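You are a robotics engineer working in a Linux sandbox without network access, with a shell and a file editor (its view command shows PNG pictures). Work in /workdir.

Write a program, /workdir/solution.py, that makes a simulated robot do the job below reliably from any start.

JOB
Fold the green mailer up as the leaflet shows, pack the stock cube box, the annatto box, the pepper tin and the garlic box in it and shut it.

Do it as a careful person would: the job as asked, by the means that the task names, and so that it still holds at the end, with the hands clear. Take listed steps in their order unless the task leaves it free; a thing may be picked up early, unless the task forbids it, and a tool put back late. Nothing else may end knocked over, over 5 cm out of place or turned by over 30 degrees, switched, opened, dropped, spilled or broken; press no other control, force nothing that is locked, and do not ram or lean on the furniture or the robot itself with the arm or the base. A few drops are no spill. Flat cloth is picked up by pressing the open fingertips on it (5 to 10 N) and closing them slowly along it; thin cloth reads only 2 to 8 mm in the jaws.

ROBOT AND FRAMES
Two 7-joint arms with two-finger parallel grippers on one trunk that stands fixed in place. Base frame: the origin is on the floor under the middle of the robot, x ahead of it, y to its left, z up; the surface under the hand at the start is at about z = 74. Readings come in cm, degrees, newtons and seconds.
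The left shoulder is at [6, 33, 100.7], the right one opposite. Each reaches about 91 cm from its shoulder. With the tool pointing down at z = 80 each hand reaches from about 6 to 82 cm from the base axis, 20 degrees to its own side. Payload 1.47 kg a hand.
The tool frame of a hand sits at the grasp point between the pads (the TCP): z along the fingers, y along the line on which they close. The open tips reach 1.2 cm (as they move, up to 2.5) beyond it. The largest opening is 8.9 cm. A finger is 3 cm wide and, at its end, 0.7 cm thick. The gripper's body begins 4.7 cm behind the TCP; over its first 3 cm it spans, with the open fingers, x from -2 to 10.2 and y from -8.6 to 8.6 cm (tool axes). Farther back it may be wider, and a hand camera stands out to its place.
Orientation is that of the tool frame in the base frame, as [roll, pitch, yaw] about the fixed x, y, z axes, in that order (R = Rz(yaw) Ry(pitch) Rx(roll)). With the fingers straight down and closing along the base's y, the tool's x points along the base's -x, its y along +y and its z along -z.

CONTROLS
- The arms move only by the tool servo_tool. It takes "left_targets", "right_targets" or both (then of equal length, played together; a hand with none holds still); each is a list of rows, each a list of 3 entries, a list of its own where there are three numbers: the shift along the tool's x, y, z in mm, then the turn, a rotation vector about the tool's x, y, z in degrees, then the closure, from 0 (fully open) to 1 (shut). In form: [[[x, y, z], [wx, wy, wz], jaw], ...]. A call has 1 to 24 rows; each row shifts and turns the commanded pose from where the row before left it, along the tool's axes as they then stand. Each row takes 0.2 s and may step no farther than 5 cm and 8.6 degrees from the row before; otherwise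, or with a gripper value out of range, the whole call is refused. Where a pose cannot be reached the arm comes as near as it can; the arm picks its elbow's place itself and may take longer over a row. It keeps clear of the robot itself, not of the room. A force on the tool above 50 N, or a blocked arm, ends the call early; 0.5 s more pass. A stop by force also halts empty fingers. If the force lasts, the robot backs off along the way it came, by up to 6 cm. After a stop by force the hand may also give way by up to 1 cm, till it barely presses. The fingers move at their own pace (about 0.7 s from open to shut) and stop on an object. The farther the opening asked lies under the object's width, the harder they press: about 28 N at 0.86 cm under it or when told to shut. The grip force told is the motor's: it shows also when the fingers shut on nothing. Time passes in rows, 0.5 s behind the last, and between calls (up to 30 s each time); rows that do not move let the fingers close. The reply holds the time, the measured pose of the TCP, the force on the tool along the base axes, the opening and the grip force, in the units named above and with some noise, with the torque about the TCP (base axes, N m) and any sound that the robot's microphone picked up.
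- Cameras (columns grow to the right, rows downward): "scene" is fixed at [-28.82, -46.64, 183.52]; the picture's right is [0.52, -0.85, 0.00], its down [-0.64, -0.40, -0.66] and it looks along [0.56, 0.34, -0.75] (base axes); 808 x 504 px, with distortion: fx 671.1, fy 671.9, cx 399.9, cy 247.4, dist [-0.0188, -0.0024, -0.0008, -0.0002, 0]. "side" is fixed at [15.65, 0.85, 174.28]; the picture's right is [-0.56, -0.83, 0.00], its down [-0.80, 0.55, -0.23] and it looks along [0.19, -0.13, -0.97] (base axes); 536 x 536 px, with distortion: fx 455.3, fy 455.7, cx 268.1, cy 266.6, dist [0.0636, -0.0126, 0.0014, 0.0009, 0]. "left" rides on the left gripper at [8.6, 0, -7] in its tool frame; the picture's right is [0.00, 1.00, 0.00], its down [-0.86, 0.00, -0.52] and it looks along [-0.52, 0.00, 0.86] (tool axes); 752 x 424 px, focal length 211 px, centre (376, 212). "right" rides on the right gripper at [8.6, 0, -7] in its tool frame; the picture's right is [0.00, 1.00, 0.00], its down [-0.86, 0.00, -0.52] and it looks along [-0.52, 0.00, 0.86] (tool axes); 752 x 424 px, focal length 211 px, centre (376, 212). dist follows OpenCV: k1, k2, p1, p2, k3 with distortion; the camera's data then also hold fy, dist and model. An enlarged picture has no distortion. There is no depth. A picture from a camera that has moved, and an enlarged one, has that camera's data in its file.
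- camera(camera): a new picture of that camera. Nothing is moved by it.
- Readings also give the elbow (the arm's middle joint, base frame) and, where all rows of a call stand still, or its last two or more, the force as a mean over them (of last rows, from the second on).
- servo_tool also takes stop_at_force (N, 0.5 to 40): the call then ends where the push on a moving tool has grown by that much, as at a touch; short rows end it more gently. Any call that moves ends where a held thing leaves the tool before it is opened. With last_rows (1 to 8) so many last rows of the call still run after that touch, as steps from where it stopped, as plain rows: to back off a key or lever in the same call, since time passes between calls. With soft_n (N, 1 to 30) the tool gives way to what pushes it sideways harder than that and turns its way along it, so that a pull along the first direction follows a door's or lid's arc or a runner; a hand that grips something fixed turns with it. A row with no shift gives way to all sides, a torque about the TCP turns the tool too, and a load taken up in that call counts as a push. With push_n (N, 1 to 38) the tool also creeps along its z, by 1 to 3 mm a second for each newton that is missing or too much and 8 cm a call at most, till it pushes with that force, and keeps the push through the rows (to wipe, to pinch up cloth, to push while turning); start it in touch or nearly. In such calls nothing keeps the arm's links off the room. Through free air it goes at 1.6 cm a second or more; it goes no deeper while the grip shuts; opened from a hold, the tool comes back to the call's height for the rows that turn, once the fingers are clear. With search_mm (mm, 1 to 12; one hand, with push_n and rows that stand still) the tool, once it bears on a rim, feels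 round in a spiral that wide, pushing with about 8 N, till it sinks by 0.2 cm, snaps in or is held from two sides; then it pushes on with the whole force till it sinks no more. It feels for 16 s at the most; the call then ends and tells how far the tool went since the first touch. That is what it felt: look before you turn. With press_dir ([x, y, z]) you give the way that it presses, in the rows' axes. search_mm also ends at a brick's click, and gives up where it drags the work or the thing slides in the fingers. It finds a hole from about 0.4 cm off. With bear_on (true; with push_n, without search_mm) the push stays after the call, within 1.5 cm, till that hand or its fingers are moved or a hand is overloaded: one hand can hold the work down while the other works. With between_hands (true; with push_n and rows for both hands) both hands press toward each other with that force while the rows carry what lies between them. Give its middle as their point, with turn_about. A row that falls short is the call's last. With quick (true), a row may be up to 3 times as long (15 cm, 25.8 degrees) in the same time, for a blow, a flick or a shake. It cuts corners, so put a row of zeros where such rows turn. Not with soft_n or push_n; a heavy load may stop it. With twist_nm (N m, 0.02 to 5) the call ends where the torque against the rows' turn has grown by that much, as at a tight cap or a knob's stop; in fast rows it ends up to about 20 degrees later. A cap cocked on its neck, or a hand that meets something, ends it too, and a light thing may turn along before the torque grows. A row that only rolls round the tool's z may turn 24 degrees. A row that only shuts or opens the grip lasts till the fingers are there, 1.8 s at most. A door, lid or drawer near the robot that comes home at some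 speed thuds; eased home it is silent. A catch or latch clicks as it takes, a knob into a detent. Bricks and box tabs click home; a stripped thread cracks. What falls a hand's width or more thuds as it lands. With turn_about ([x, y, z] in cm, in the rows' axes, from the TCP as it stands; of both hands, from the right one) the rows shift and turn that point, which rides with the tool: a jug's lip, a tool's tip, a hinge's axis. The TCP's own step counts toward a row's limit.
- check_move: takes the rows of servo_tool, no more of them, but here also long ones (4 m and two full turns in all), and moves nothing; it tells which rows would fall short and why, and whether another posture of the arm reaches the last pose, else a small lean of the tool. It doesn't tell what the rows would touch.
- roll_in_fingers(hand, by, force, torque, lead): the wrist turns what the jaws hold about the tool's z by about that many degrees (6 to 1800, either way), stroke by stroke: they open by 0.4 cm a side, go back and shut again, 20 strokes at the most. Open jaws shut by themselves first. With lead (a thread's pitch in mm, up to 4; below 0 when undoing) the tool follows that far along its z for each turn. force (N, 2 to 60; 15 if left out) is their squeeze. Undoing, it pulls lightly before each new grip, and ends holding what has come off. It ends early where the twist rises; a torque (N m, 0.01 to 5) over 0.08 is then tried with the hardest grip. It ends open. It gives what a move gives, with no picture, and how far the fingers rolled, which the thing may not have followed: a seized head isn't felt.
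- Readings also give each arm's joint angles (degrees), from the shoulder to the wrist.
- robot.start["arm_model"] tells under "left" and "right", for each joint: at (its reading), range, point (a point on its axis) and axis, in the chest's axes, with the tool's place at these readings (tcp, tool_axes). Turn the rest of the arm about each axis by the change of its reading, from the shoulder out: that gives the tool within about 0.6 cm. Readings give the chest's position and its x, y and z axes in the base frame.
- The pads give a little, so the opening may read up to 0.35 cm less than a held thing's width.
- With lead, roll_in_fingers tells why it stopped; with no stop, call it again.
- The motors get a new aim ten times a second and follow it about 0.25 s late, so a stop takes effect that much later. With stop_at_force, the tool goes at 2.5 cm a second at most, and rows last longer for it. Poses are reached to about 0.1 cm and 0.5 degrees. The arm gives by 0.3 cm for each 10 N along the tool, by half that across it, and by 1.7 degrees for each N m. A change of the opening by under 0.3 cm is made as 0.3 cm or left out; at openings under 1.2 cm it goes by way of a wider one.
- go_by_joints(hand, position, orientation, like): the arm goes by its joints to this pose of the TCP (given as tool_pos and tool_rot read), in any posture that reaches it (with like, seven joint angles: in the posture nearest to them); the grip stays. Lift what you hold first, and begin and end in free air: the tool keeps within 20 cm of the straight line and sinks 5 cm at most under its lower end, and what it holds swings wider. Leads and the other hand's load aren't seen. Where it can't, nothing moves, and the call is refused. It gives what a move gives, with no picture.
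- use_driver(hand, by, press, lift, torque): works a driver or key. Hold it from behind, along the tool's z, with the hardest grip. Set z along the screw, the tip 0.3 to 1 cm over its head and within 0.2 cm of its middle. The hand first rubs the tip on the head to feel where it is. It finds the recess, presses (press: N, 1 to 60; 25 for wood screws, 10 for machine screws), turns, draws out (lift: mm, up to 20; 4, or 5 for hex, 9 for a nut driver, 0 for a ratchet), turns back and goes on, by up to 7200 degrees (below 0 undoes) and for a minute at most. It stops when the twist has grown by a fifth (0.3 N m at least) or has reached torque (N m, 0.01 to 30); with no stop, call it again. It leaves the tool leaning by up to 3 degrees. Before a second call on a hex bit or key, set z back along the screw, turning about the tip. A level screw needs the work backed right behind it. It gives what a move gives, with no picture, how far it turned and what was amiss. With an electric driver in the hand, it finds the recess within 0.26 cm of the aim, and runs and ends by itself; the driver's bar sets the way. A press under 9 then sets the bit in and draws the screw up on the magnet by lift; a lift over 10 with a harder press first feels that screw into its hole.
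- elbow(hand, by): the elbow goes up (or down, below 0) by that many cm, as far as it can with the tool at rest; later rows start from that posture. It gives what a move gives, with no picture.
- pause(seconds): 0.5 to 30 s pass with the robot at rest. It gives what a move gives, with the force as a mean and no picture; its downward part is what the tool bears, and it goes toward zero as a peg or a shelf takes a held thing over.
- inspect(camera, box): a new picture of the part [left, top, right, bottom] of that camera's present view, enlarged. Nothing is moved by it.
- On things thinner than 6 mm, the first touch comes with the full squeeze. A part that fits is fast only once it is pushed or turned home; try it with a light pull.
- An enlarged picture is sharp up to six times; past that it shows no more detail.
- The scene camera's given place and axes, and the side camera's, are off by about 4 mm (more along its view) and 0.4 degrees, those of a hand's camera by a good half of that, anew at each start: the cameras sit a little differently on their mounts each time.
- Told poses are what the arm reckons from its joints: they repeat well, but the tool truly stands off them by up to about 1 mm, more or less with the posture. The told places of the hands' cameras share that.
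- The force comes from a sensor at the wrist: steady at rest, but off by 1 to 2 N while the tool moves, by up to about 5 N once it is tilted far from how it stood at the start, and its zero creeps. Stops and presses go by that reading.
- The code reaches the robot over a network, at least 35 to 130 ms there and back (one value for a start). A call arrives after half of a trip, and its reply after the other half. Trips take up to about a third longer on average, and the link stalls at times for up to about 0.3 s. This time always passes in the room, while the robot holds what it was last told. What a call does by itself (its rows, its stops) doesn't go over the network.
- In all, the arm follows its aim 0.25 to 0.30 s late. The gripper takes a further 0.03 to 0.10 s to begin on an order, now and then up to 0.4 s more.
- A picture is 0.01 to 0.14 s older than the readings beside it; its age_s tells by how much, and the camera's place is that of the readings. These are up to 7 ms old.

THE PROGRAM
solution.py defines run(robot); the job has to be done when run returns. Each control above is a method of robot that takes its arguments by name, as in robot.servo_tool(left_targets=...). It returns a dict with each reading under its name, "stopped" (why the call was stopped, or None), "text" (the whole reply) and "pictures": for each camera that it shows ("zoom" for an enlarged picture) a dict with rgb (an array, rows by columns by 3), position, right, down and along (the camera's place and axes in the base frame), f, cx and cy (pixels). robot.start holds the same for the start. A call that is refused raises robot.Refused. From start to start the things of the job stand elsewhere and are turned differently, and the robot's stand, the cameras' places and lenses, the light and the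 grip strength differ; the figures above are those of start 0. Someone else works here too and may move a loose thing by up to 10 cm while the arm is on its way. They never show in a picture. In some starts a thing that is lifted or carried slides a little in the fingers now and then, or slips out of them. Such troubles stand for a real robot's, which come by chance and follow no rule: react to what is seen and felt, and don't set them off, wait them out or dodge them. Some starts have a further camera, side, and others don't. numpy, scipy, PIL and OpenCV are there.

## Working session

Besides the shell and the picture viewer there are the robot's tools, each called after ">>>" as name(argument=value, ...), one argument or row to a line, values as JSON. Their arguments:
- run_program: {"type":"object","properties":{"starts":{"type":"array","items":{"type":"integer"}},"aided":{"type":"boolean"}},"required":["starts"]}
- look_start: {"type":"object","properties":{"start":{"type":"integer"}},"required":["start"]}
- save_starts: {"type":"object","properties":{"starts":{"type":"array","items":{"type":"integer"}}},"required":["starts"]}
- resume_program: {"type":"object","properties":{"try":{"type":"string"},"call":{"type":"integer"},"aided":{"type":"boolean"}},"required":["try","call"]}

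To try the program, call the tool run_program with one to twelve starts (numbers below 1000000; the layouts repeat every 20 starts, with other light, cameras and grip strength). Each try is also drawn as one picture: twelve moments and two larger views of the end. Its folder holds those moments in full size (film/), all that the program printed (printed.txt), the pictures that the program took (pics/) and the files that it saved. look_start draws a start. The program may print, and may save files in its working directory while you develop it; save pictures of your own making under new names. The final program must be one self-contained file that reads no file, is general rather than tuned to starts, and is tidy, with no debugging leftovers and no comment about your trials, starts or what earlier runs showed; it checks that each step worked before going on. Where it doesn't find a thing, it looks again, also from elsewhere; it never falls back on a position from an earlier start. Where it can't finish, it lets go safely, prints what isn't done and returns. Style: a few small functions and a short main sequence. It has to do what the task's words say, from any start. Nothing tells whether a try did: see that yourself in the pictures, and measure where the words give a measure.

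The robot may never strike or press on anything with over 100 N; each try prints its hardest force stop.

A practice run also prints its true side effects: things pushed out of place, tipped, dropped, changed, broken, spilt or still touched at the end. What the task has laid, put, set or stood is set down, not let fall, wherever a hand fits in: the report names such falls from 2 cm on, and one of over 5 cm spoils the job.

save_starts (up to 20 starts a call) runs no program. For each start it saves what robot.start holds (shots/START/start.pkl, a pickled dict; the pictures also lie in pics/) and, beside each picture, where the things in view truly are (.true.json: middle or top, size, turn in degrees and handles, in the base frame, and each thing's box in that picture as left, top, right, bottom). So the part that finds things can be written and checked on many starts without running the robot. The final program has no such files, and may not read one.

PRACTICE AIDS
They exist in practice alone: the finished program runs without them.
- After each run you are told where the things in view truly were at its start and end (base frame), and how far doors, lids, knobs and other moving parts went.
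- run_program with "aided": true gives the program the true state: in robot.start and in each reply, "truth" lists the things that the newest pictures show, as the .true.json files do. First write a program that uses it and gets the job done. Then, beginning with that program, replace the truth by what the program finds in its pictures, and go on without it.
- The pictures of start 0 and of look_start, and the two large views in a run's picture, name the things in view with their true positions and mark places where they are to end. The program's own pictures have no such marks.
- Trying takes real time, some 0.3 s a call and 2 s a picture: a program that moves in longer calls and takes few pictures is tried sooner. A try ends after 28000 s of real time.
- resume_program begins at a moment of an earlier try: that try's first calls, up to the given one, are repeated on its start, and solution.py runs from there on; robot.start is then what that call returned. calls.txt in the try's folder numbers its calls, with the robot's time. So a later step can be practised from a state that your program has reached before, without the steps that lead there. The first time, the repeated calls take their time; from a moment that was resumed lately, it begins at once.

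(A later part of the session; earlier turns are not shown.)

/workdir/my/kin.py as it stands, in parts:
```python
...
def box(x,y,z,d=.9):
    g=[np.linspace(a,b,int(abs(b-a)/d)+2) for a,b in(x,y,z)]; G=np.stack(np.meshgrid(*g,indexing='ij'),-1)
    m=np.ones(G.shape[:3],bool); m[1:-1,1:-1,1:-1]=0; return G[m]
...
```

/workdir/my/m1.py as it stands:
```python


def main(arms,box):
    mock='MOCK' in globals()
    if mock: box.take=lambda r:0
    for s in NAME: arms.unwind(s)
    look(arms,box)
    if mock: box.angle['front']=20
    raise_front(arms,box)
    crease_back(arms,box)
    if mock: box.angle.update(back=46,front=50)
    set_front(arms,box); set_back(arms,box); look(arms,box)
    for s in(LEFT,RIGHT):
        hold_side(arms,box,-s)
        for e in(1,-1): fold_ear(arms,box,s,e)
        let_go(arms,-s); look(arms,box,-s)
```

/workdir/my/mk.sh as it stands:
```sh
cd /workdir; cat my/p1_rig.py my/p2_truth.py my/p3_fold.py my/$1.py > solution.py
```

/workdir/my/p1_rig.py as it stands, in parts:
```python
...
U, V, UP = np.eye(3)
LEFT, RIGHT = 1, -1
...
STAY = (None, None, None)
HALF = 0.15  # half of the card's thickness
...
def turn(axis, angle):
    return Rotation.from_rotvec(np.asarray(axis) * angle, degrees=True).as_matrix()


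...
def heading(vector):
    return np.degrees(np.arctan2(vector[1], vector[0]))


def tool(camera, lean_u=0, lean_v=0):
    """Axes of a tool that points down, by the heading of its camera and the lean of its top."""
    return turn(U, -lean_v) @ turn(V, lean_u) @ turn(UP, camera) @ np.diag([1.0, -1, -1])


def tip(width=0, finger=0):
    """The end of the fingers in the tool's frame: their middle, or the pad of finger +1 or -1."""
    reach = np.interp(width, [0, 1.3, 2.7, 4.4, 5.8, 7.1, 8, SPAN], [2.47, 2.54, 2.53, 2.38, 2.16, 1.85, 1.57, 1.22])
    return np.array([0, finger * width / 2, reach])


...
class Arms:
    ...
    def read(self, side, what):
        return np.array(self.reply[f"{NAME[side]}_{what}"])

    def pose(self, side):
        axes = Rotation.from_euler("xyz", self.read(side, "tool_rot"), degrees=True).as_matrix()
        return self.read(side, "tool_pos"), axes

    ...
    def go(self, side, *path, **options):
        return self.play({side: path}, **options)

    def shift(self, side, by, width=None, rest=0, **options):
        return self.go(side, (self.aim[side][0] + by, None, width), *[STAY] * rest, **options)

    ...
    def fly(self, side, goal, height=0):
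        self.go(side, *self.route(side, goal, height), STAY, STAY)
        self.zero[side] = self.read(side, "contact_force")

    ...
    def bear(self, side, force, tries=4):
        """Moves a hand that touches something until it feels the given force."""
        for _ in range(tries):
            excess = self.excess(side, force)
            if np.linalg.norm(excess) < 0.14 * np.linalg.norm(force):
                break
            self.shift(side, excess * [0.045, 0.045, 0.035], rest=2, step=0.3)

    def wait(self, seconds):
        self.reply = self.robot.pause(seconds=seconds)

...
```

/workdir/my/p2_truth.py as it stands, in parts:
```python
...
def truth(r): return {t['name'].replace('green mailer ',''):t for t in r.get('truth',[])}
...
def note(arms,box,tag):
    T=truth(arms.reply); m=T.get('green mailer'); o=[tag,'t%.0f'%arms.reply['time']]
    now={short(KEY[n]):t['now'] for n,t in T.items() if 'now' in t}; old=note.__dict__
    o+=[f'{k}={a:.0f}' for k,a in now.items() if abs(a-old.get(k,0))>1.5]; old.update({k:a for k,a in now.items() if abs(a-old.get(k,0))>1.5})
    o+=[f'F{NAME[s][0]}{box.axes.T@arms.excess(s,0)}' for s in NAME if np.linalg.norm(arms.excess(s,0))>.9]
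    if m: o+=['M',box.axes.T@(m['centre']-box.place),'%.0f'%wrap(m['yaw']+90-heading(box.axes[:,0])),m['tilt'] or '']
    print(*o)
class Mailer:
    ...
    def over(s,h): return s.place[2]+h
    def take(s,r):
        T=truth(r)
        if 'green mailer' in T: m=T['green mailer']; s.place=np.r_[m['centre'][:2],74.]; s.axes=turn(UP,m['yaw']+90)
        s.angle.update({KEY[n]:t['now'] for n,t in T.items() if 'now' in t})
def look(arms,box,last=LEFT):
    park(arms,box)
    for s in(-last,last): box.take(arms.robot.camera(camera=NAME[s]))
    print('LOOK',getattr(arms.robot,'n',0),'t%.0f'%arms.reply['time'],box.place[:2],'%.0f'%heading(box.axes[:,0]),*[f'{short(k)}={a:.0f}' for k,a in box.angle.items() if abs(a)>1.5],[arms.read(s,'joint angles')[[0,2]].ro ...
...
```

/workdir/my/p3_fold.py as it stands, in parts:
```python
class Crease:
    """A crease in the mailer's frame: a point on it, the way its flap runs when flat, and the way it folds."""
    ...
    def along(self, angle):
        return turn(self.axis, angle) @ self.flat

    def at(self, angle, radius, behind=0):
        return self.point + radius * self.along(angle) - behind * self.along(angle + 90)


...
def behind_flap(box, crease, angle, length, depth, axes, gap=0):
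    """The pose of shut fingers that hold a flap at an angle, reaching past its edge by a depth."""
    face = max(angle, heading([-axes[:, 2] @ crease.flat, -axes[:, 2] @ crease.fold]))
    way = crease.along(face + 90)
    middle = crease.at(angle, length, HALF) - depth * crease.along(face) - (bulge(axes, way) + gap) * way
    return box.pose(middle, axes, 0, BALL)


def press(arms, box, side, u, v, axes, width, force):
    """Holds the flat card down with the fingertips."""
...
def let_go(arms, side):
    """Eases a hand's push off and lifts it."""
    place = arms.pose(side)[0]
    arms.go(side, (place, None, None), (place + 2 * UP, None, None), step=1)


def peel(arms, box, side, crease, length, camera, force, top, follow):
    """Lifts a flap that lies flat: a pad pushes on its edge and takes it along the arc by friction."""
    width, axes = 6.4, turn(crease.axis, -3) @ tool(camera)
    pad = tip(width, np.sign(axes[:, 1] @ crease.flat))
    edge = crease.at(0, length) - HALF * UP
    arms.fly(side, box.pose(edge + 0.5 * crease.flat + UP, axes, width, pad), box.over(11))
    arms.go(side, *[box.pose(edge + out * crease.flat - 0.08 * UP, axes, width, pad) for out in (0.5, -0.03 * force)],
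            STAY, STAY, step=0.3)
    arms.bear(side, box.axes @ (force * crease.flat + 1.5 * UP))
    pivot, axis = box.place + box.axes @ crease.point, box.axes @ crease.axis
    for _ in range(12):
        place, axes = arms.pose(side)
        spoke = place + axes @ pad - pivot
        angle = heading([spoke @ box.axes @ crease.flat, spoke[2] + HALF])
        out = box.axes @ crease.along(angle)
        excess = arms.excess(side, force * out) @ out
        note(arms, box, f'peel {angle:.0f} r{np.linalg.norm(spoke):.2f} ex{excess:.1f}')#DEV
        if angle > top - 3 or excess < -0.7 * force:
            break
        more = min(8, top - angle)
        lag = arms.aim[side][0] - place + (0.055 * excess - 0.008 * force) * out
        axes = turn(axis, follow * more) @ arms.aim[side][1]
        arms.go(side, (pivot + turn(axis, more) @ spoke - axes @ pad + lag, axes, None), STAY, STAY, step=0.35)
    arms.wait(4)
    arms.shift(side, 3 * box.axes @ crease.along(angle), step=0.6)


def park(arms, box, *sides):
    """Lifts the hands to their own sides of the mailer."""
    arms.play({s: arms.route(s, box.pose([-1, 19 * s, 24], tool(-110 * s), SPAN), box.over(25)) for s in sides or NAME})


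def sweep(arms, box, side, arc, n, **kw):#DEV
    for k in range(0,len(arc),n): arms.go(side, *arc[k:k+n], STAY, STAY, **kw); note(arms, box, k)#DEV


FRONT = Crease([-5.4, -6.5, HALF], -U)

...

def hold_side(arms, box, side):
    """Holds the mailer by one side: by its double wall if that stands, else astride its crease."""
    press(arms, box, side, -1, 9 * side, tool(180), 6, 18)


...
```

>>> run_program(
  starts=[0],
  aided=true,
)

```text
start 0: the program ran to its end; ended at 125 s after 54 calls; force stops 1, the hardest at 50 N; side effects: mailer flap is still touched; mailer left inner is still touched; picture: runs/033_start0/film.png
truly, at the start (base frame, cm): green mailer middle [34.1, 6.5, 74.1], turned -96.0 degrees; stock cube box middle [48.9, -22.3, 75.8], turned 162.0 degrees; green mailer inside top [34.5, 6.5, 74.3], turned -96.0 degrees; annatto box middle [47.1, -29.1, 75.8], turned 155.0 degrees; pepper tin middle [43.8, -35.3, 75.8], turned 161.0 degrees; garlic box middle [42.0, -42.1, 75.8], turned 157.0 degrees; green mailer right lid wing middle [49.4, -5.4, 74.1], turned to 0.0 degrees (shut 90.0, open 0.0); green mailer right back ear middle [41.0, -5.6, 74.1], turned to 0.0 degrees (shut 90.0, open 0.0); green mailer lid middle [50.4, 4.8, 74.1], turned to -0.0 degrees (shut 90.0, open 0.0); green mailer back wall middle [42.4, 5.7, 74.1], turned to -0.0 degrees (shut 90.0, open 0.0); seasoning board middle [45.2, -32.9, 75.6], turned 159.0 degrees; green mailer tuck flap middle [58.2, 4.0, 74.1], turned to -0.0 degrees (shut 90.0, open 0.0); green mailer right outer wall middle [32.8, -5.6, 74.1], turned to -0.0 degrees (shut 90.0, open 0.0); green mailer right wall top middle [32.5, -8.9, 74.1], turned to 0.0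 degrees (shut 90.0, open 0.0); green mailer left lid wing middle [51.6, 15.1, 74.1], turned to 0.0 degrees (shut 90.0, open 0.0); green mailer right inner wall middle [32.2, -12.0, 74.1], turned to 0.0 degrees (shut 90.0, open 0.0)
truly, at the end (base frame, cm): green mailer middle [37.6, 6.6, 74.1], turned -86.0 degrees; stock cube box middle [48.9, -22.3, 75.8], turned 162.0 degrees; green mailer inside top [38.0, 6.6, 74.3], turned -86.0 degrees; annatto box middle [47.1, -29.1, 75.8], turned 155.0 degrees; pepper tin middle [43.8, -35.3, 75.8], turned 161.0 degrees; garlic box middle [42.0, -42.1, 75.8], turned 157.0 degrees; green mailer left inner wall middle [36.2, 25.2, 74.1], turned to 0.1 degrees (shut 90.0, open 0.0); green mailer left wall top middle [36.4, 22.0, 74.1], turned to -0.1 degrees (shut 90.0, open 0.0); green mailer left outer wall middle [36.7, 18.8, 74.2], turned to 0.0 degrees (shut 90.0, open 0.0); green mailer tuck flap middle [60.3, 8.2, 81.2], turned to -1.3 degrees (shut 90.0, open 0.0); green mailer left front ear middle [29.6, 17.4, 76.3], turned to -0.0 degrees (shut 90.0, open 0.0); green mailer right lid wing middle [53.9, -2.6, 78.5], turned to 0.0 degrees (shut 90.0, open 0.0); green mailer left back ear middle [44.6, 18.5, 75.3], turned to 0.5 degrees (shut 90.0, open 0.0); green mailer lid middle [53.1, 7.7, 78.5], turned to -3.1 degrees (shut 90.0, open 0.0); mailer leaflet middle [78.5, -8.8, 87.3], turned -108.0 degrees; green mailer right back ear middle [46.3, -4.2, 75.3], turned to 0.0 degrees (shut 90.0, open 0.0)
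truly, parts that move: green mailer right lid wing turns from 90 (shut) to 0 (open) degrees: 0 at the start, 0 to 0.1 on the way, 0 at the end; green mailer right back ear turns from 90 (shut) to 0 (open) degrees: 0 at the start, 0 to 0.1 on the way, 0 at the end; green mailer lid turns from 90 (shut) to 0 (open) degrees: -0 at the start, -3.1 to 1.7 on the way, -3.1 at the end; green mailer back wall turns from 90 (shut) to 0 (open) degrees: -0 at the start, -0 to 83.6 on the way, 40.7 at the end; green mailer tuck flap turns from 90 (shut) to 0 (open) degrees: -0 at the start, -1.3 to -0 on the way, -1.3 at the end; green mailer right outer wall turns from 90 (shut) to 0 (open) degrees: -0 at the start, -0 to 0.1 on the way, 0.1 at the end; green mailer right wall top turns from 90 (shut) to 0 (open) degrees: 0 at the start, 0 to 0 on the way, -0 at the end; green mailer left lid wing turns from 90 (shut) to 0 (open) degrees: 0 at the start, 0 to 0.5 on the way, 0.5 at the end
```

```bash
cd /workdir; cat $(ls -d runs/* | tail -1)/log.txt
```

```text
LOOK 5 t7 [34.1  6.5] -6 [[12.0, 2.0], [15.0, 21.0]]
peel -0 r5.43 ex-1.9 t27 Fl[ 2.1 -1.2 26.8] Fr[-12.1  -0.8   0.8] M [0.2 0.  0.1] 1 
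peel 7 r5.27 ex-1.6 t29 front=7 Fl[ 3.6 -1.5 25.9] Fr[-12.5  -1.2  -0.5] M [0.2 0.  0.1] 1 
peel 15 r5.16 ex-1.7 t30 front=14 Fl[ 5.  -1.7 25.2] Fr[-13.   -0.7  -0.9] M [ 0.3 -0.1  0.1] 2 
peel 23 r5.08 ex-0.6 t32 front=21 Fl[ 5.6 -1.8 24.8] Fr[-14.2  -1.5   1. ] M [ 0.4 -0.1  0.1] 2 
peel 33 r5.05 ex1.0 t33 front=29 Fl[ 6.  -2.  24.6] Fr[-15.3  -0.8   4. ] M [ 0.4 -0.1  0.1] 2 
peel 43 r5.05 ex0.4 t34 front=38 Fl[ 6.1 -2.  24.5] Fr[-14.2   0.3   5.9] M [ 0.4 -0.1  0.1] 2 
peeled t41 front=18 Fl[ 6.1 -2.  24.6] M [ 0.4 -0.1  0.1] 2 
0 t44 front=26 Fl[ 5.7 -1.7 25.1] Fr[-2.5  0.9 -0.2] M [0.  0.  0.1] 0 
2 t46 front=40 Fl[ 5.8 -1.8 25. ] Fr[-4.5  0.3  0. ] M [0.  0.  0.1] 0 
4 t47 front=55 Fl[ 5.8 -1.7 24.8] Fr[-6.5 -0.5  2.2] M [0.  0.  0.1] 0 
6 t49 front=72 Fl[ 5.6 -1.7 25. ] Fr[-3.9  0.3  1.3] M [0.  0.  0.1] 0 
8 t51 front=89 Fl[ 5.6 -1.8 25.1] Fr[-3.4  1.6  0.6] M [0.  0.  0.1] 0 
0 t65 front=52 back=37 lid=2 Fl[-1.  -0.5 13.8] Fr[-2.6 -1.  -1.1] M [ 1.3 -0.   3.7] 1 39
7 t69 front=31 back=84 Fl[-0.2 -0.5 13.1] Fr[-2.1  1.2 -1.9] M [5.1 0.1 5.6] 1 84
held t75 Fl[-0.1 -0.7 13.1] Fr[-1.9  0.7 -1.9] M [5.1 0.1 5.6] 1 84
back t78 front=42 back=48 Fl[-0.7 -0.1 13.1] Fr[ 0.7  1.8 -1.2] M [1.9 0.1 4.2] 0 48
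down t87 front=89 back=41 Fr[0.  0.  1.7] M [0.2 0.  0.1] 0 
free t95 front=51 Fl[ 0.5 -1.9 15.2] M [0.2 0.  0.2] 0 
0 t99 front=63 Fl[ 0.2 -1.4 15.3] Fr[-1.1 -0.1 -0.5] M [0.1 0.  0.2] 0 
2 t101 front=80 Fl[ 0.4 -1.5 15.1] Fr[-2.  -0.5  0. ] M [0.2 0.  0.2] 1 
4 t102 front=89 Fl[ 1.  -0.3 14.3] Fr[-2.5 -1.6  0.1] M [1.  0.1 0.3] 3 1
6 t104 Fl[ 1.7  0.6 13.1] Fr[-2.3 -1.7  0.3] M [2.5 0.3 0.2] 7 
8 t106 front=86 Fl[ 2.1  1.2 12.4] Fr[-2.  -1.4  0.6] M [3.7 0.4 0.2] 10 
held t119 Fl[ 2.1  1.3 12.5] Fr[-1.8 -1.2  0.4] M [3.7 0.4 0.2] 10 
  STOP 54 in row 20 (right hand): the force on the tool passed its limit at 5
Traceback (most recent call last):
<run_path>.Failed: stopped in row 20 (right hand): the force on the tool passed its limit at 50 N (the readings are from after the stop); the commanded pose is now the measured one
 [array([  20.,   -2.,  -13.,  160.,   46.,   27., -129.]), array([  5.,  50.,  27.,  87.,  -3.,  38., -62.])]
fail t125 lid=-3 Fl[0.7 0.8 2.4] Fr[1.4 0.4 2.3] M [2.9 0.4 0.1] 8 
```

```bash
cd /workdir/my
python3 - <<'E'
s=open('p3_fold.py').read()
a=s.index("FRONT = Crease"); b=s.index("def hold_side")
s=s[:a]+'''FRONT = Crease([-5.4, -5.5, HALF], -U)


def raise_front(arms, box):
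    """Lifts the front wall and takes it, upright, between the jaws."""
    press(arms, box, LEFT, 3.2, -2.5, tool(-50, 30, 22), 0, 30)
    peel(arms, box, RIGHT, FRONT, 5.77, 90, 13, 42, 0.35)
    note(arms, box, 'peeled'); box.take(arms.reply)#DEV

    def push(angle, gap=0):
        done = np.clip((angle - 45) / 45, 0, 1)
        axes, width = turn(V, -12 * (1 - done)) @ tool(90, 0, -35 * done), 5 - 3 * done
        down = -FRONT.along(78 + 12 * done)
        return box.pose(FRONT.at(angle, 5.77, HALF) + (1.2 + 1.8 * done) * down - gap * U, axes, width, tip(width, -1))

    first = box.angle["front"]
    assert first > 10#DEV
    arms.go(RIGHT, push(first, 0.7), step=1.5)
    sweep(arms, box, RIGHT, [push(a) for a in np.linspace(first, 90, 10)], 5, step=0.5)


def front_grip(box, tilt, wall, width=0):
    """The right hand's grip on the front wall, for a tilt of the floor and a slope of the wall."""
    foot = Crease([5.4, FRONT.point[1], HALF], -U).at(tilt, 10.8)
    return box.pose(foot + 2.77 * FRONT.along(wall), turn(V, wall - 90) @ tool(90, 0, -35), width, tip())


def crease_back(arms, box):
    """Starts the back wall's fold: it is held flat while the floor is swung up by the front wall."""
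    def swing(*angles):
        return [front_grip(box, a, 90 + max(0, a - 58) * 0.9) for a in np.linspace(*angles)]

    arms.go(RIGHT, front_grip(box, 0, 90, 1.2), front_grip(box, 0, 90), STAY, STAY)
    let_go(arms, LEFT)
    press(arms, box, LEFT, 9.3, 6, tool(-30, 22, 30), 0, 15)
    sweep(arms, box, RIGHT, swing(0, 86, 14), 14, step=1)
    arms.wait(6)
    arms.go(RIGHT, *swing(86, 46, 5), step=1)
    let_go(arms, LEFT)
    park(arms, box, LEFT)
    arms.go(RIGHT, *swing(46, 0, 5), step=1)
    note(arms, box, 'down')#DEV


def set_front(arms, box):
    """Folds the gripped front wall over as far as it goes, so that it springs back to about upright."""
    arc = [front_grip(box, 0, a) for a in np.linspace(90, 141, 8)]
    sweep(arms, box, RIGHT, arc, 2, step=0.6)
    arms.wait(12)
    note(arms, box, 'held')#DEV
    arms.go(RIGHT, *arc[::-1], front_grip(box, 0, 84), front_grip(box, 0, 84, 3), STAY, STAY)
    arms.shift(RIGHT, 5 * UP)
    note(arms, box, 'free'); box.take(arms.reply)#DEV


def set_back(arms, box):
    """Folds the back wall over by the lid, so that it springs back to about upright."""
    crease, axes = Crease([5.4, -3, HALF], U), tool(-90, 0, 20)
    press(arms, box, RIGHT, 0, -18.5, tool(90, 0, -35), 7, 22)
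    first = box.angle["back"] - 2
    arc = [behind_flap(box, crease, a, 21.35, 2.5, axes) for a in np.linspace(first, 148, 16)]
    arms.fly(LEFT, behind_flap(box, crease, first, 21.35, 2.5, axes, 1), box.over(24))
    sweep(arms, box, LEFT, arc, 2, step=1.5)
    arms.wait(12)
    note(arms, box, 'held')#DEV
    arms.go(LEFT, *arc[:3:-1], step=3)
    let_go(arms, RIGHT)


'''+s[b:]
open('p3_fold.py','w').write(s)
s=open('m1.py').read()
s=s.replace("set_front(arms,box); set_back","set_front(arms,box); look(arms,box); set_back")
open('m1.py','w').write(s)
E
sh mk.sh m1; cd ..; python3 my/mock.py 0
```

```text
raise_front/peel:r lhand-arm 0:-2.3|hands 0:-0.4
time 215.20000000000013
```

>>> run_program(
  starts=[0],
  aided=true,
)

```text
start 0: the program ran to its end; ended at 36 s after 19 calls; force stops 0; side effects: mailer is still touched; picture: runs/034_start0/film.png
truly, at the start (base frame, cm): green mailer middle [34.1, 6.5, 74.1], turned -96.0 degrees; stock cube box middle [48.9, -22.3, 75.8], turned 162.0 degrees; green mailer inside top [34.5, 6.5, 74.3], turned -96.0 degrees; annatto box middle [47.1, -29.1, 75.8], turned 155.0 degrees; pepper tin middle [43.8, -35.3, 75.8], turned 161.0 degrees; garlic box middle [42.0, -42.1, 75.8], turned 157.0 degrees; green mailer right lid wing middle [49.4, -5.4, 74.1], turned to 0.0 degrees (shut 90.0, open 0.0); green mailer right back ear middle [41.0, -5.6, 74.1], turned to 0.0 degrees (shut 90.0, open 0.0); green mailer lid middle [50.4, 4.8, 74.1], turned to -0.0 degrees (shut 90.0, open 0.0); green mailer back wall middle [42.4, 5.7, 74.1], turned to -0.0 degrees (shut 90.0, open 0.0); seasoning board middle [45.2, -32.9, 75.6], turned 159.0 degrees; green mailer tuck flap middle [58.2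, 4.0, 74.1], turned to -0.0 degrees (shut 90.0, open 0.0); green mailer right outer wall middle [32.8, -5.6, 74.1], turned to -0.0 degrees (shut 90.0, open 0.0); green mailer right wall top middle [32.5, -8.9, 74.1], turned to 0.0 degrees (shut 90.0, open 0.0); green mailer left lid wing middle [51.6, 15.1, 74.1], turned to 0.0 degrees (shut 90.0, open 0.0); green mailer right inner wall middle [32.2, -12.0, 74.1], turned to 0.0 degrees (shut 90.0, open 0.0)
truly, at the end (base frame, cm): green mailer middle [34.4, 6.5, 74.1], turned -95.0 degrees; stock cube box middle [48.9, -22.3, 75.8], turned 162.0 degrees; green mailer inside top [34.8, 6.5, 74.3], turned -95.0 degrees; annatto box middle [47.1, -29.1, 75.8], turned 155.0 degrees; pepper tin middle [43.8, -35.3, 75.8], turned 161.0 degrees; garlic box middle [42.0, -42.1, 75.8], turned 157.0 degrees; green mailer back wall middle [42.7, 5.8, 74.1], turned to 0.0 degrees (shut 90.0, open 0.0); green mailer front wall middle [26.1, 7.2, 74.2], turned to 0.8 degrees (shut 90.0, open 0.0); green mailer right front ear middle [25.3, -4.1, 74.2], turned to 0.0 degrees (shut 90.0, open 0.0); green mailer right back ear middle [41.5, -5.5, 74.1], turned to 0.0 degrees (shut 90.0, open 0.0); green mailer right outer wall middle [33.3, -5.7, 74.1], turned to 0.0 degrees (shut 90.0, open 0.0); green mailer lid middle [50.8, 5.1, 74.2], turned to -0.0 degrees (shut 90.0, open 0.0); green mailer left back ear middle [43.5, 17.1, 74.2], turned to 0.0 degrees (shut 90.0, open 0.0); green mailer right wall top middle [33.0, -8.9, 74.2], turned to -0.0 degrees (shut 90.0, open 0.0); green mailer left outer wall middle [35.4, 18.7, 74.2], turned to 0.1 degrees (shut 90.0, open 0.0); green mailer right lid wing middle [49.9, -5.2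, 74.2], turned to 0.0 degrees (shut 90.0, open 0.0)
truly, parts that move: green mailer right lid wing turns from 90 (shut) to 0 (open) degrees: 0 at the start, 0 to 0 on the way, 0 at the end; green mailer right back ear turns from 90 (shut) to 0 (open) degrees: 0 at the start, 0 to 0 on the way, 0 at the end; green mailer lid turns from 90 (shut) to 0 (open) degrees: -0 at the start, -0 to -0 on the way, -0 at the end; green mailer back wall turns from 90 (shut) to 0 (open) degrees: -0 at the start, -0 to -0 on the way, 0 at the end; green mailer tuck flap turns from 90 (shut) to 0 (open) degrees: -0 at the start, -0 to -0 on the way, -0 at the end; green mailer right outer wall turns from 90 (shut) to 0 (open) degrees: -0 at the start, -0 to -0 on the way, 0 at the end; green mailer right wall top turns from 90 (shut) to 0 (open) degrees: 0 at the start, 0 to 0 on the way, -0 at the end; green mailer left lid wing turns from 90 (shut) to 0 (open) degrees: 0 at the start, 0 to 0 on the way, 0 at the end
```

```bash
cd /workdir; cat $(ls -d runs/* | tail -1)/log.txt
```

```text
LOOK 5 t8 [34.1  6.5] -6 [[12.0, 2.0], [14.0, 21.0]]
peel -0 r5.62 ex-0.7 t27 Fl[ 1.  -0.6 27.7] Fr[-12.3  -1.3   2.8] M [0.  0.  0.1] 0 
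  STOP 16 in row 3 (right hand): the held thing left the tool; the commanded 
peel 11 r4.65 ex-12.6 t30 Fl[ 2.   1.9 32.7] M [0.3 0.  0.1] 1 
peeled t36 Fl[ 2.3  1.8 32.1] M [0.3 0.  0.1] 1 
Traceback (most recent call last):
AssertionError
 [array([ 17.,  28.,  12., 119.,  28.,  58., -54.]), array([ 10.,  13.,  51., 144., -21.,  29.,  -5.])]
fail t36 Fl[ 2.4  1.7 32.1] M [0.  0.  0.1] 0 
```

```bash
cd /workdir/my
python3 - <<'E'
s=open('p3_fold.py').read()
a=s.index("def peel"); b=s.index("def park")
s=s[:a]+'''def peel(arms, box, side, crease, length, camera, top, follow):
    """Lifts a flap that lies flat: a pad pushes on its edge and takes it along the arc by friction."""
    width, force, axes = 7.6, 7.5, turn(crease.axis, -3) @ tool(camera)
    pad = tip(width, np.sign(axes[:, 1] @ crease.flat))
    edge = crease.at(0, length) - HALF * UP
    arms.fly(side, box.pose(edge + 0.5 * crease.flat + UP, axes, width, pad), box.over(11))
    arms.shift(side, -1.05 * UP, rest=2, step=0.3)
    arms.bear(side, 4 * UP)
    note(arms, box, f'down {arms.aim[side][0][2]+(arms.aim[side][1]@pad)[2]-74:.2f}')#DEV
    arms.shift(side, -(box.axes @ crease.flat) - 0.05 * UP, rest=2, step=0.3)
    arms.bear(side, box.axes @ (9 * crease.flat + 4 * UP))
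    pivot, axis = box.place + box.axes @ crease.point, box.axes @ crease.axis
    for _ in range(16):
        place, axes = arms.pose(side)
        spoke = place + axes @ pad - pivot
        angle = heading([spoke @ box.axes @ crease.flat, spoke[2] + HALF])
        out = box.axes @ crease.along(angle)
        excess = arms.excess(side, force * out) @ out
        note(arms, box, f'peel {angle:.0f} r{np.linalg.norm(spoke):.2f} ex{excess:.1f}')#DEV
        if angle > top - 3 or excess < -0.85 * force:
            break
        more = min(8, 3 + angle, top - angle)
        lag = arms.aim[side][0] - place + 0.055 * excess * out
        axes = turn(axis, follow * more) @ arms.aim[side][1]
        arms.go(side, (pivot + turn(axis, more) @ spoke - axes @ pad + lag, axes, None), STAY, STAY, step=0.4)
    arms.wait(5)
    arms.shift(side, 4 * box.axes @ crease.along(angle / 2), step=0.6)


'''+s[b:]
a=s.index("FRONT = Crease"); b=s.index("def set_front")
s=s[:a]+'''FRONT = Crease([-5.4, -4.5, HALF], -U)
FLOOR = Crease([5.4, -4.5, HALF], -U)


def front_grip(box, tilt, wall=90, width=0):
    """The right hand's grip on the front wall, for a tilt of the floor and a slope of the wall."""
    point = FLOOR.at(tilt, 10.8) + 2.77 * FRONT.along(wall)
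    return box.pose(point, turn(V, wall - 90) @ tool(90, 0, -35), width, tip())


def crease_walls(arms, box):
    """Swings the floor up from the back wall by the front wall, and lays it down with that wall upright."""
    press(arms, box, LEFT, 9.3, 0, tool(0, 22, 25), 0, 25)
    peel(arms, box, RIGHT, FLOOR, 16.57, 90, 40, 0.4)
    note(arms, box, 'peeled'); first = truth(arms.reply)['back wall']['now']; assert first > 5#DEV

    def push(angle, gap=0):
        done = np.clip((angle - 45) / 45, 0, 1)
        axes, width = turn(V, -12 * (1 - done)) @ tool(90, 0, -35 * done), 7 - 5 * done
        down = -FLOOR.along(78 + 12 * done)
        return box.pose(FLOOR.at(angle, 16.4, HALF) + (1.6 + 1.2 * done) * down - gap * U, axes, width, tip(width, -1))

    arms.go(RIGHT, push(25, 1.5), push(first, 0.8), step=1.5)
    sweep(arms, box, RIGHT, [push(a) for a in np.linspace(first, 90, 15)], 3, step=0.7)
    arms.go(RIGHT, front_grip(box, 90, width=1.2), front_grip(box, 90), STAY, STAY)
    arms.wait(5)
    sweep(arms, box, RIGHT, [front_grip(box, a) for a in np.linspace(90, 45, 8)], 4, step=1)
    let_go(arms, LEFT)
    park(arms, box, LEFT)
    sweep(arms, box, RIGHT, [front_grip(box, a) for a in np.linspace(45, 0, 8)], 4, step=1)


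'''+s[b:]
open('p3_fold.py','w').write(s)
s=open('m1.py').read()
s=s.replace("    raise_front(arms,box)\n    crease_back(arms,box)","    crease_walls(arms,box)")
open('m1.py','w').write(s)
E
sh mk.sh m1
```

```text
(no output)
```

>>> run_program(
  starts=[0],
  aided=true,
)

```text
start 0: the program ran to its end; ended at 236 s after 109 calls; force stops 1, the hardest at 50 N; side effects: mailer is still touched; mailer left side is still touched; picture: runs/035_start0/film.png
truly, at the start (base frame, cm): green mailer middle [34.1, 6.5, 74.1], turned -96.0 degrees; stock cube box middle [48.9, -22.3, 75.8], turned 162.0 degrees; green mailer inside top [34.5, 6.5, 74.3], turned -96.0 degrees; annatto box middle [47.1, -29.1, 75.8], turned 155.0 degrees; pepper tin middle [43.8, -35.3, 75.8], turned 161.0 degrees; garlic box middle [42.0, -42.1, 75.8], turned 157.0 degrees; green mailer right lid wing middle [49.4, -5.4, 74.1], turned to 0.0 degrees (shut 90.0, open 0.0); green mailer right back ear middle [41.0, -5.6, 74.1], turned to 0.0 degrees (shut 90.0, open 0.0); green mailer lid middle [50.4, 4.8, 74.1], turned to -0.0 degrees (shut 90.0, open 0.0); green mailer back wall middle [42.4, 5.7, 74.1], turned to -0.0 degrees (shut 90.0, open 0.0); seasoning board middle [45.2, -32.9, 75.6], turned 159.0 degrees; green mailer tuck flap middle [58.2, 4.0, 74.1], turned to -0.0 degrees (shut 90.0, open 0.0); green mailer right outer wall middle [32.8, -5.6, 74.1], turned to -0.0 degrees (shut 90.0, open 0.0); green mailer right wall top middle [32.5, -8.9, 74.1], turned to 0.0 degrees (shut 90.0, open 0.0); green mailer left lid wing middle [51.6, 15.1, 74.1], turned to 0.0 degrees (shut 90.0, open 0.0); green mailer right inner wall middle [32.2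, -12.0, 74.1], turned to 0.0 degrees (shut 90.0, open 0.0)
truly, at the end (base frame, cm): green mailer middle [34.5, 6.9, 74.1], turned -98.0 degrees; stock cube box middle [48.9, -22.3, 75.8], turned 162.0 degrees; green mailer inside top [34.9, 6.9, 74.3], turned -98.0 degrees; annatto box middle [47.1, -29.1, 75.8], turned 155.0 degrees; pepper tin middle [43.8, -35.3, 75.8], turned 161.0 degrees; garlic box middle [42.0, -42.1, 75.8], turned 157.0 degrees; green mailer left front ear middle [31.9, 16.2, 77.5], turned to 93.0 degrees (shut 90.0, open 0.0); green mailer left outer wall middle [36.2, 19.1, 74.1], turned to -0.0 degrees (shut 90.0, open 0.0); green mailer right front ear middle [26.9, -3.5, 76.8], turned to 0.5 degrees (shut 90.0, open 0.0); green mailer left back ear middle [41.2, 15.2, 77.8], turned to 85.9 degrees (shut 90.0, open 0.0); green mailer left wall top middle [36.6, 22.3, 74.2], turned to 0.5 degrees (shut 90.0, open 0.0); green mailer right wall top middle [32.4, -8.4, 74.2], turned to 0.1 degrees (shut 90.0, open 0.0); green mailer right outer wall middle [32.9, -5.2, 74.2], turned to 0.6 degrees (shut 90.0, open 0.0); green mailer front wall middle [28.4, 7.8, 76.9], turned to 73.6 degrees (shut 90.0, open 0.0); green mailer left inner wall middle [37.1, 25.4, 74.2], turned to -0.0 degrees (shut 90.0, open 0.0); green mailer right inner wall middle [32.0, -11.6, 74.3], turned to 0.3 degrees (shut 90.0, open 0.0)
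truly, parts that move: green mailer right lid wing turns from 90 (shut) to 0 (open) degrees: 0 at the start, 0 to 0.4 on the way, 0.4 at the end; green mailer right back ear turns from 90 (shut) to 0 (open) degrees: 0 at the start, -7.1 to 0.2 on the way, -1.4 at the end; green mailer lid turns from 90 (shut) to 0 (open) degrees: -0 at the start, -0.1 to 14.9 on the way, 2.8 at the end; green mailer back wall turns from 90 (shut) to 0 (open) degrees: -0 at the start, -0.1 to 100.4 on the way, 47.5 at the end; green mailer tuck flap turns from 90 (shut) to 0 (open) degrees: -0 at the start, -0 to 2.2 on the way, 1.4 at the end; green mailer right outer wall turns from 90 (shut) to 0 (open) degrees: -0 at the start, -0 to 1.4 on the way, 0.6 at the end; green mailer right wall top turns from 90 (shut) to 0 (open) degrees: 0 at the start, -0.4 to 0.2 on the way, 0.1 at the end; green mailer left lid wing turns from 90 (shut) to 0 (open) degrees: 0 at the start, 0 to 127.9 on the way, 69.5 at the end
```

```bash
cd /workdir; cat $(ls -d runs/* | tail -1)/log.txt
```

```text
LOOK 5 t7 [34.1  6.5] -6 [[12.0, 2.0], [15.0, 21.0]]
down -0.13 t26 Fl[-2.1  0.5 22.7] Fr[-0.2 -0.6  3.4] M [-0.   0.1  0.2] 0 
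peel -0 r16.45 ex1.3 t30 Fl[-1.1  0.2 22.1] Fr[-8.8 -0.3  3.7] M [0.  0.  0.2] 0 
peel 2 r16.37 ex-1.3 t32 back=2 Fl[ 0.1 -0.3 21.6] Fr[-6.2 -0.1 -0.2] M [ 0.1 -0.1  0.3] 1 2
peel 7 r16.34 ex-1.5 t34 back=6 front=2 Fl[ 0.2 -0.5 21.6] Fr[-6.1  0.2 -0.1] M [ 0.1 -0.1  0.7] 1 6
peel 15 r16.31 ex-0.6 t36 back=12 front=6 Fl[ 0.2 -0.5 21.5] Fr[-7.1 -0.   0.2] M [ 0.2 -0.1  1.4] 1 13
peel 23 r16.30 ex-1.0 t38 back=18 front=7 lid=2 Fl[ 0.4 -0.6 21.8] Fr[-6.7 -0.1  0.7] M [ 0.4 -0.1  2.2] 1 20
peel 31 r16.24 ex-0.6 t40 back=28 Fl[ 0.6 -0.7 21.1] Fr[-6.8  0.5  2.1] M [ 0.8 -0.1  2.7] 1 28
peel 40 r16.24 ex-0.1 t43 back=36 Fl[ 0.7 -0.6 21.1] Fr[-6.8 -0.3  3.4] M [ 1.2 -0.1  3.4] 1 36
peeled t50 back=11 front=0 Fl[ 0.3  0.1 22.6] M [ 0.2 -0.1  1.2] 1 11
0 t55 back=22 Fl[ 0.5 -0.  21.7] M [ 0.5 -0.1  2.2] 1 22
3 t58 back=36 front=4 Fl[ 0.7 -0.1 21.9] Fr[-2.5  0.2 -0.1] M [ 1.2 -0.1  3.6] 1 37
6 t60 back=50 lid=4 Fl[ 0.4 -0.1 22.6] Fr[-1.8  0.7  0. ] M [ 2.3 -0.1  4.9] 1 54
9 t63 back=68 Fl[ 0.4 -0.1 22.2] Fr[-1.3  0.9 -0.3] M [ 3.7 -0.   5.5] 1 71
12 t65 back=88 lid=2 Fl[ 0.6 -0.1 21.8] Fr[-1.6  0.7 -0.1] M [ 5.4 -0.   5.6] 1 89
0 t74 back=70 front=18 Fl[ 0.5 -0.1 21.8] Fr[ 2.2 -1.1 -0.1] M [ 3.7 -0.   5.3] 1 71
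4 t77 back=44 front=44 Fl[ 0.2  0.  22. ] Fr[ 1.9 -1.1  0.9] M [ 1.7 -0.   4. ] 1 45
0 t86 front=63 Fr[-1.6  0.5  2.4] M [ 0.7 -0.   2.5] 0 26
4 t89 front=89 Fr[-0.4  0.8  1.5] M [ 0.2 -0.1  0.2] 0 
0 t90 front=96 Fr[-0.4 -0.2  1.2] M [0.2 0.  0.2] 0 
2 t92 front=111 lid=0 Fr[-0.4  1.1  1.7] M [0.2 0.  0.2] 0 
4 t94 front=126 Fr[-1.1  0.5  2.5] M [0.1 0.  0.2] 0 
6 t96 Rfe=-6 front=140 Lfe=-6 Fr[-0.5  0.4  3.6] M [0.2 0.1 0.1] 0 
held t108 Rfe=-7 Lfe=-7 Fr[-0.4  0.4  2.9] M [0.2 0.1 0.1] 0 
free t113 Rfe=-1 front=83 back=43 Lfe=-1 M [0.2 0.  0.1] 0 
LOOK 49 t116 [34.3  6.5] -6 front=83 back=43 [[13.0, 0.0], [8.0, 27.0]]
0 t127 back=48 Fr[-1.9  1.5 23.2] M [0.  0.  0.2] 0 
2 t129 lid=2 back=61 Fr[-1.9  1.5 23.1] M [0.  0.  0.2] 0 
4 t131 lid=4 back=74 Fr[-1.9  1.5 23.4] M [0.  0.  0.2] 0 
6 t133 lid=6 back=87 Fr[-1.9  1.3 23.3] M [0.  0.  0.2] 0 
8 t135 back=100 Fr[-2.   1.4 23.2] M [0.  0.  0.2] 0 
10 t137 Fr[-1.8  1.3 23.2] M [0.  0.  0.2] 0 
12 t138 Fr[-2.   1.4 23.3] M [0.  0.  0.2] 0 
14 t140 tuck=2 Rbe=-3 lid=15 Fl[ 1.1 -0.1  0.9] Fr[-2.   1.5 23.1] M [0.  0.  0.2] 0 
held t153 Fl[ 0.3 -0.1  1.2] Fr[-2.   1.5 23.3] M [0.  0.  0.2] 0 
  STOP 64 in row 4 (right hand): the held thing left the tool; the commanded 
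LOOK 68 t161 [34.3  6.5] -6 front=83 back=43 lid=4 [[14.0, 0.0], [10.0, 25.0]]
0 t175 Lbe=28 Rbe=-1 Fl[ 1.2  0.7 -0.4] Fr[-1.9 -1.3 18.1] M [0.  0.  0.1] 0 
4 t177 Lbe=70 Lw=32 Fl[0.3 5.5 0.7] Fr[-2.  -0.6 18.3] M [0.  0.  0.4] 0 1
8 t179 Lbe=116 Lw=90 Fl[-0.8  4.2  0.4] Fr[-1.5 -1.6 18.1] M [0.  0.  0.2] 0 
12 t181 Lbe=152 Lw=128 back=69 Fl[-1.   3.4  1.5] Fr[-1.1 -1.9 17.8] M [ 0.2 -0.1  0.1] -1 
0 t191 Lfe=24 front=90 Fl[-1.2  0.5 -0.3] Fr[-1.  -2.  17.7] M [ 0.2 -0.1  0.1] -1 
4 t193 Lfe=71 Lbe=86 Fl[-0.2  1.4  0. ] Fr[-0.8 -2.  17.5] M [ 0.2 -0.1  0.1] -1 
8 t195 Lfe=123 front=86 Fl[0.3 0.5 0.8] Fr[-0.9 -2.  17.5] M [ 0.2 -0.1  0.1] -1 
12 t196 Lfe=164 front=75 Fr[-0.8 -2.1 17.7] M [ 0.2 -0.1  0.1] -1 
  STOP 90 in row 4 (right hand): the held thing left the tool; the commanded 
LOOK 94 t207 [34.5  6.4] -7 front=83 back=43 lid=4 Lfe=93 Lbe=86 Lw=72 [[48.0, -27.0], [8.0, 26.0]]
0 t222 Lfe=93 Fl[-4.7  4.4 24.3] M [-0.1  0.4  0.1] -1 
4 t224 Fl[-4.4  4.2 24. ] M [-0.1  0.4  0.1] -1 
8 t226 Fl[-4.2  4.2 24. ] M [-0.1  0.4  0.1] -1 
12 t227 back=48 Fl[-4.1  4.2 23.9] M [-0.1  0.4  0.1] -1 
  STOP 109 in row 3 (right hand): the force on the tool passed its limit at 50
Traceback (most recent call last):
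<run_path>.Failed: stopped in row 3 (right hand): the force on the tool passed its limit at 50 N (the readings are from after the stop); the commanded pose is now the measured one
 [array([  85.,    2.,  -52.,  157.,    2.,   22., -157.]), array([-102.,   13.,  154.,  169.,   10.,   11.,  -92.])]
fail t236 front=74 Fl[-1.   0.6  5.6] M [-0.1  0.5  0.1] -1 
```

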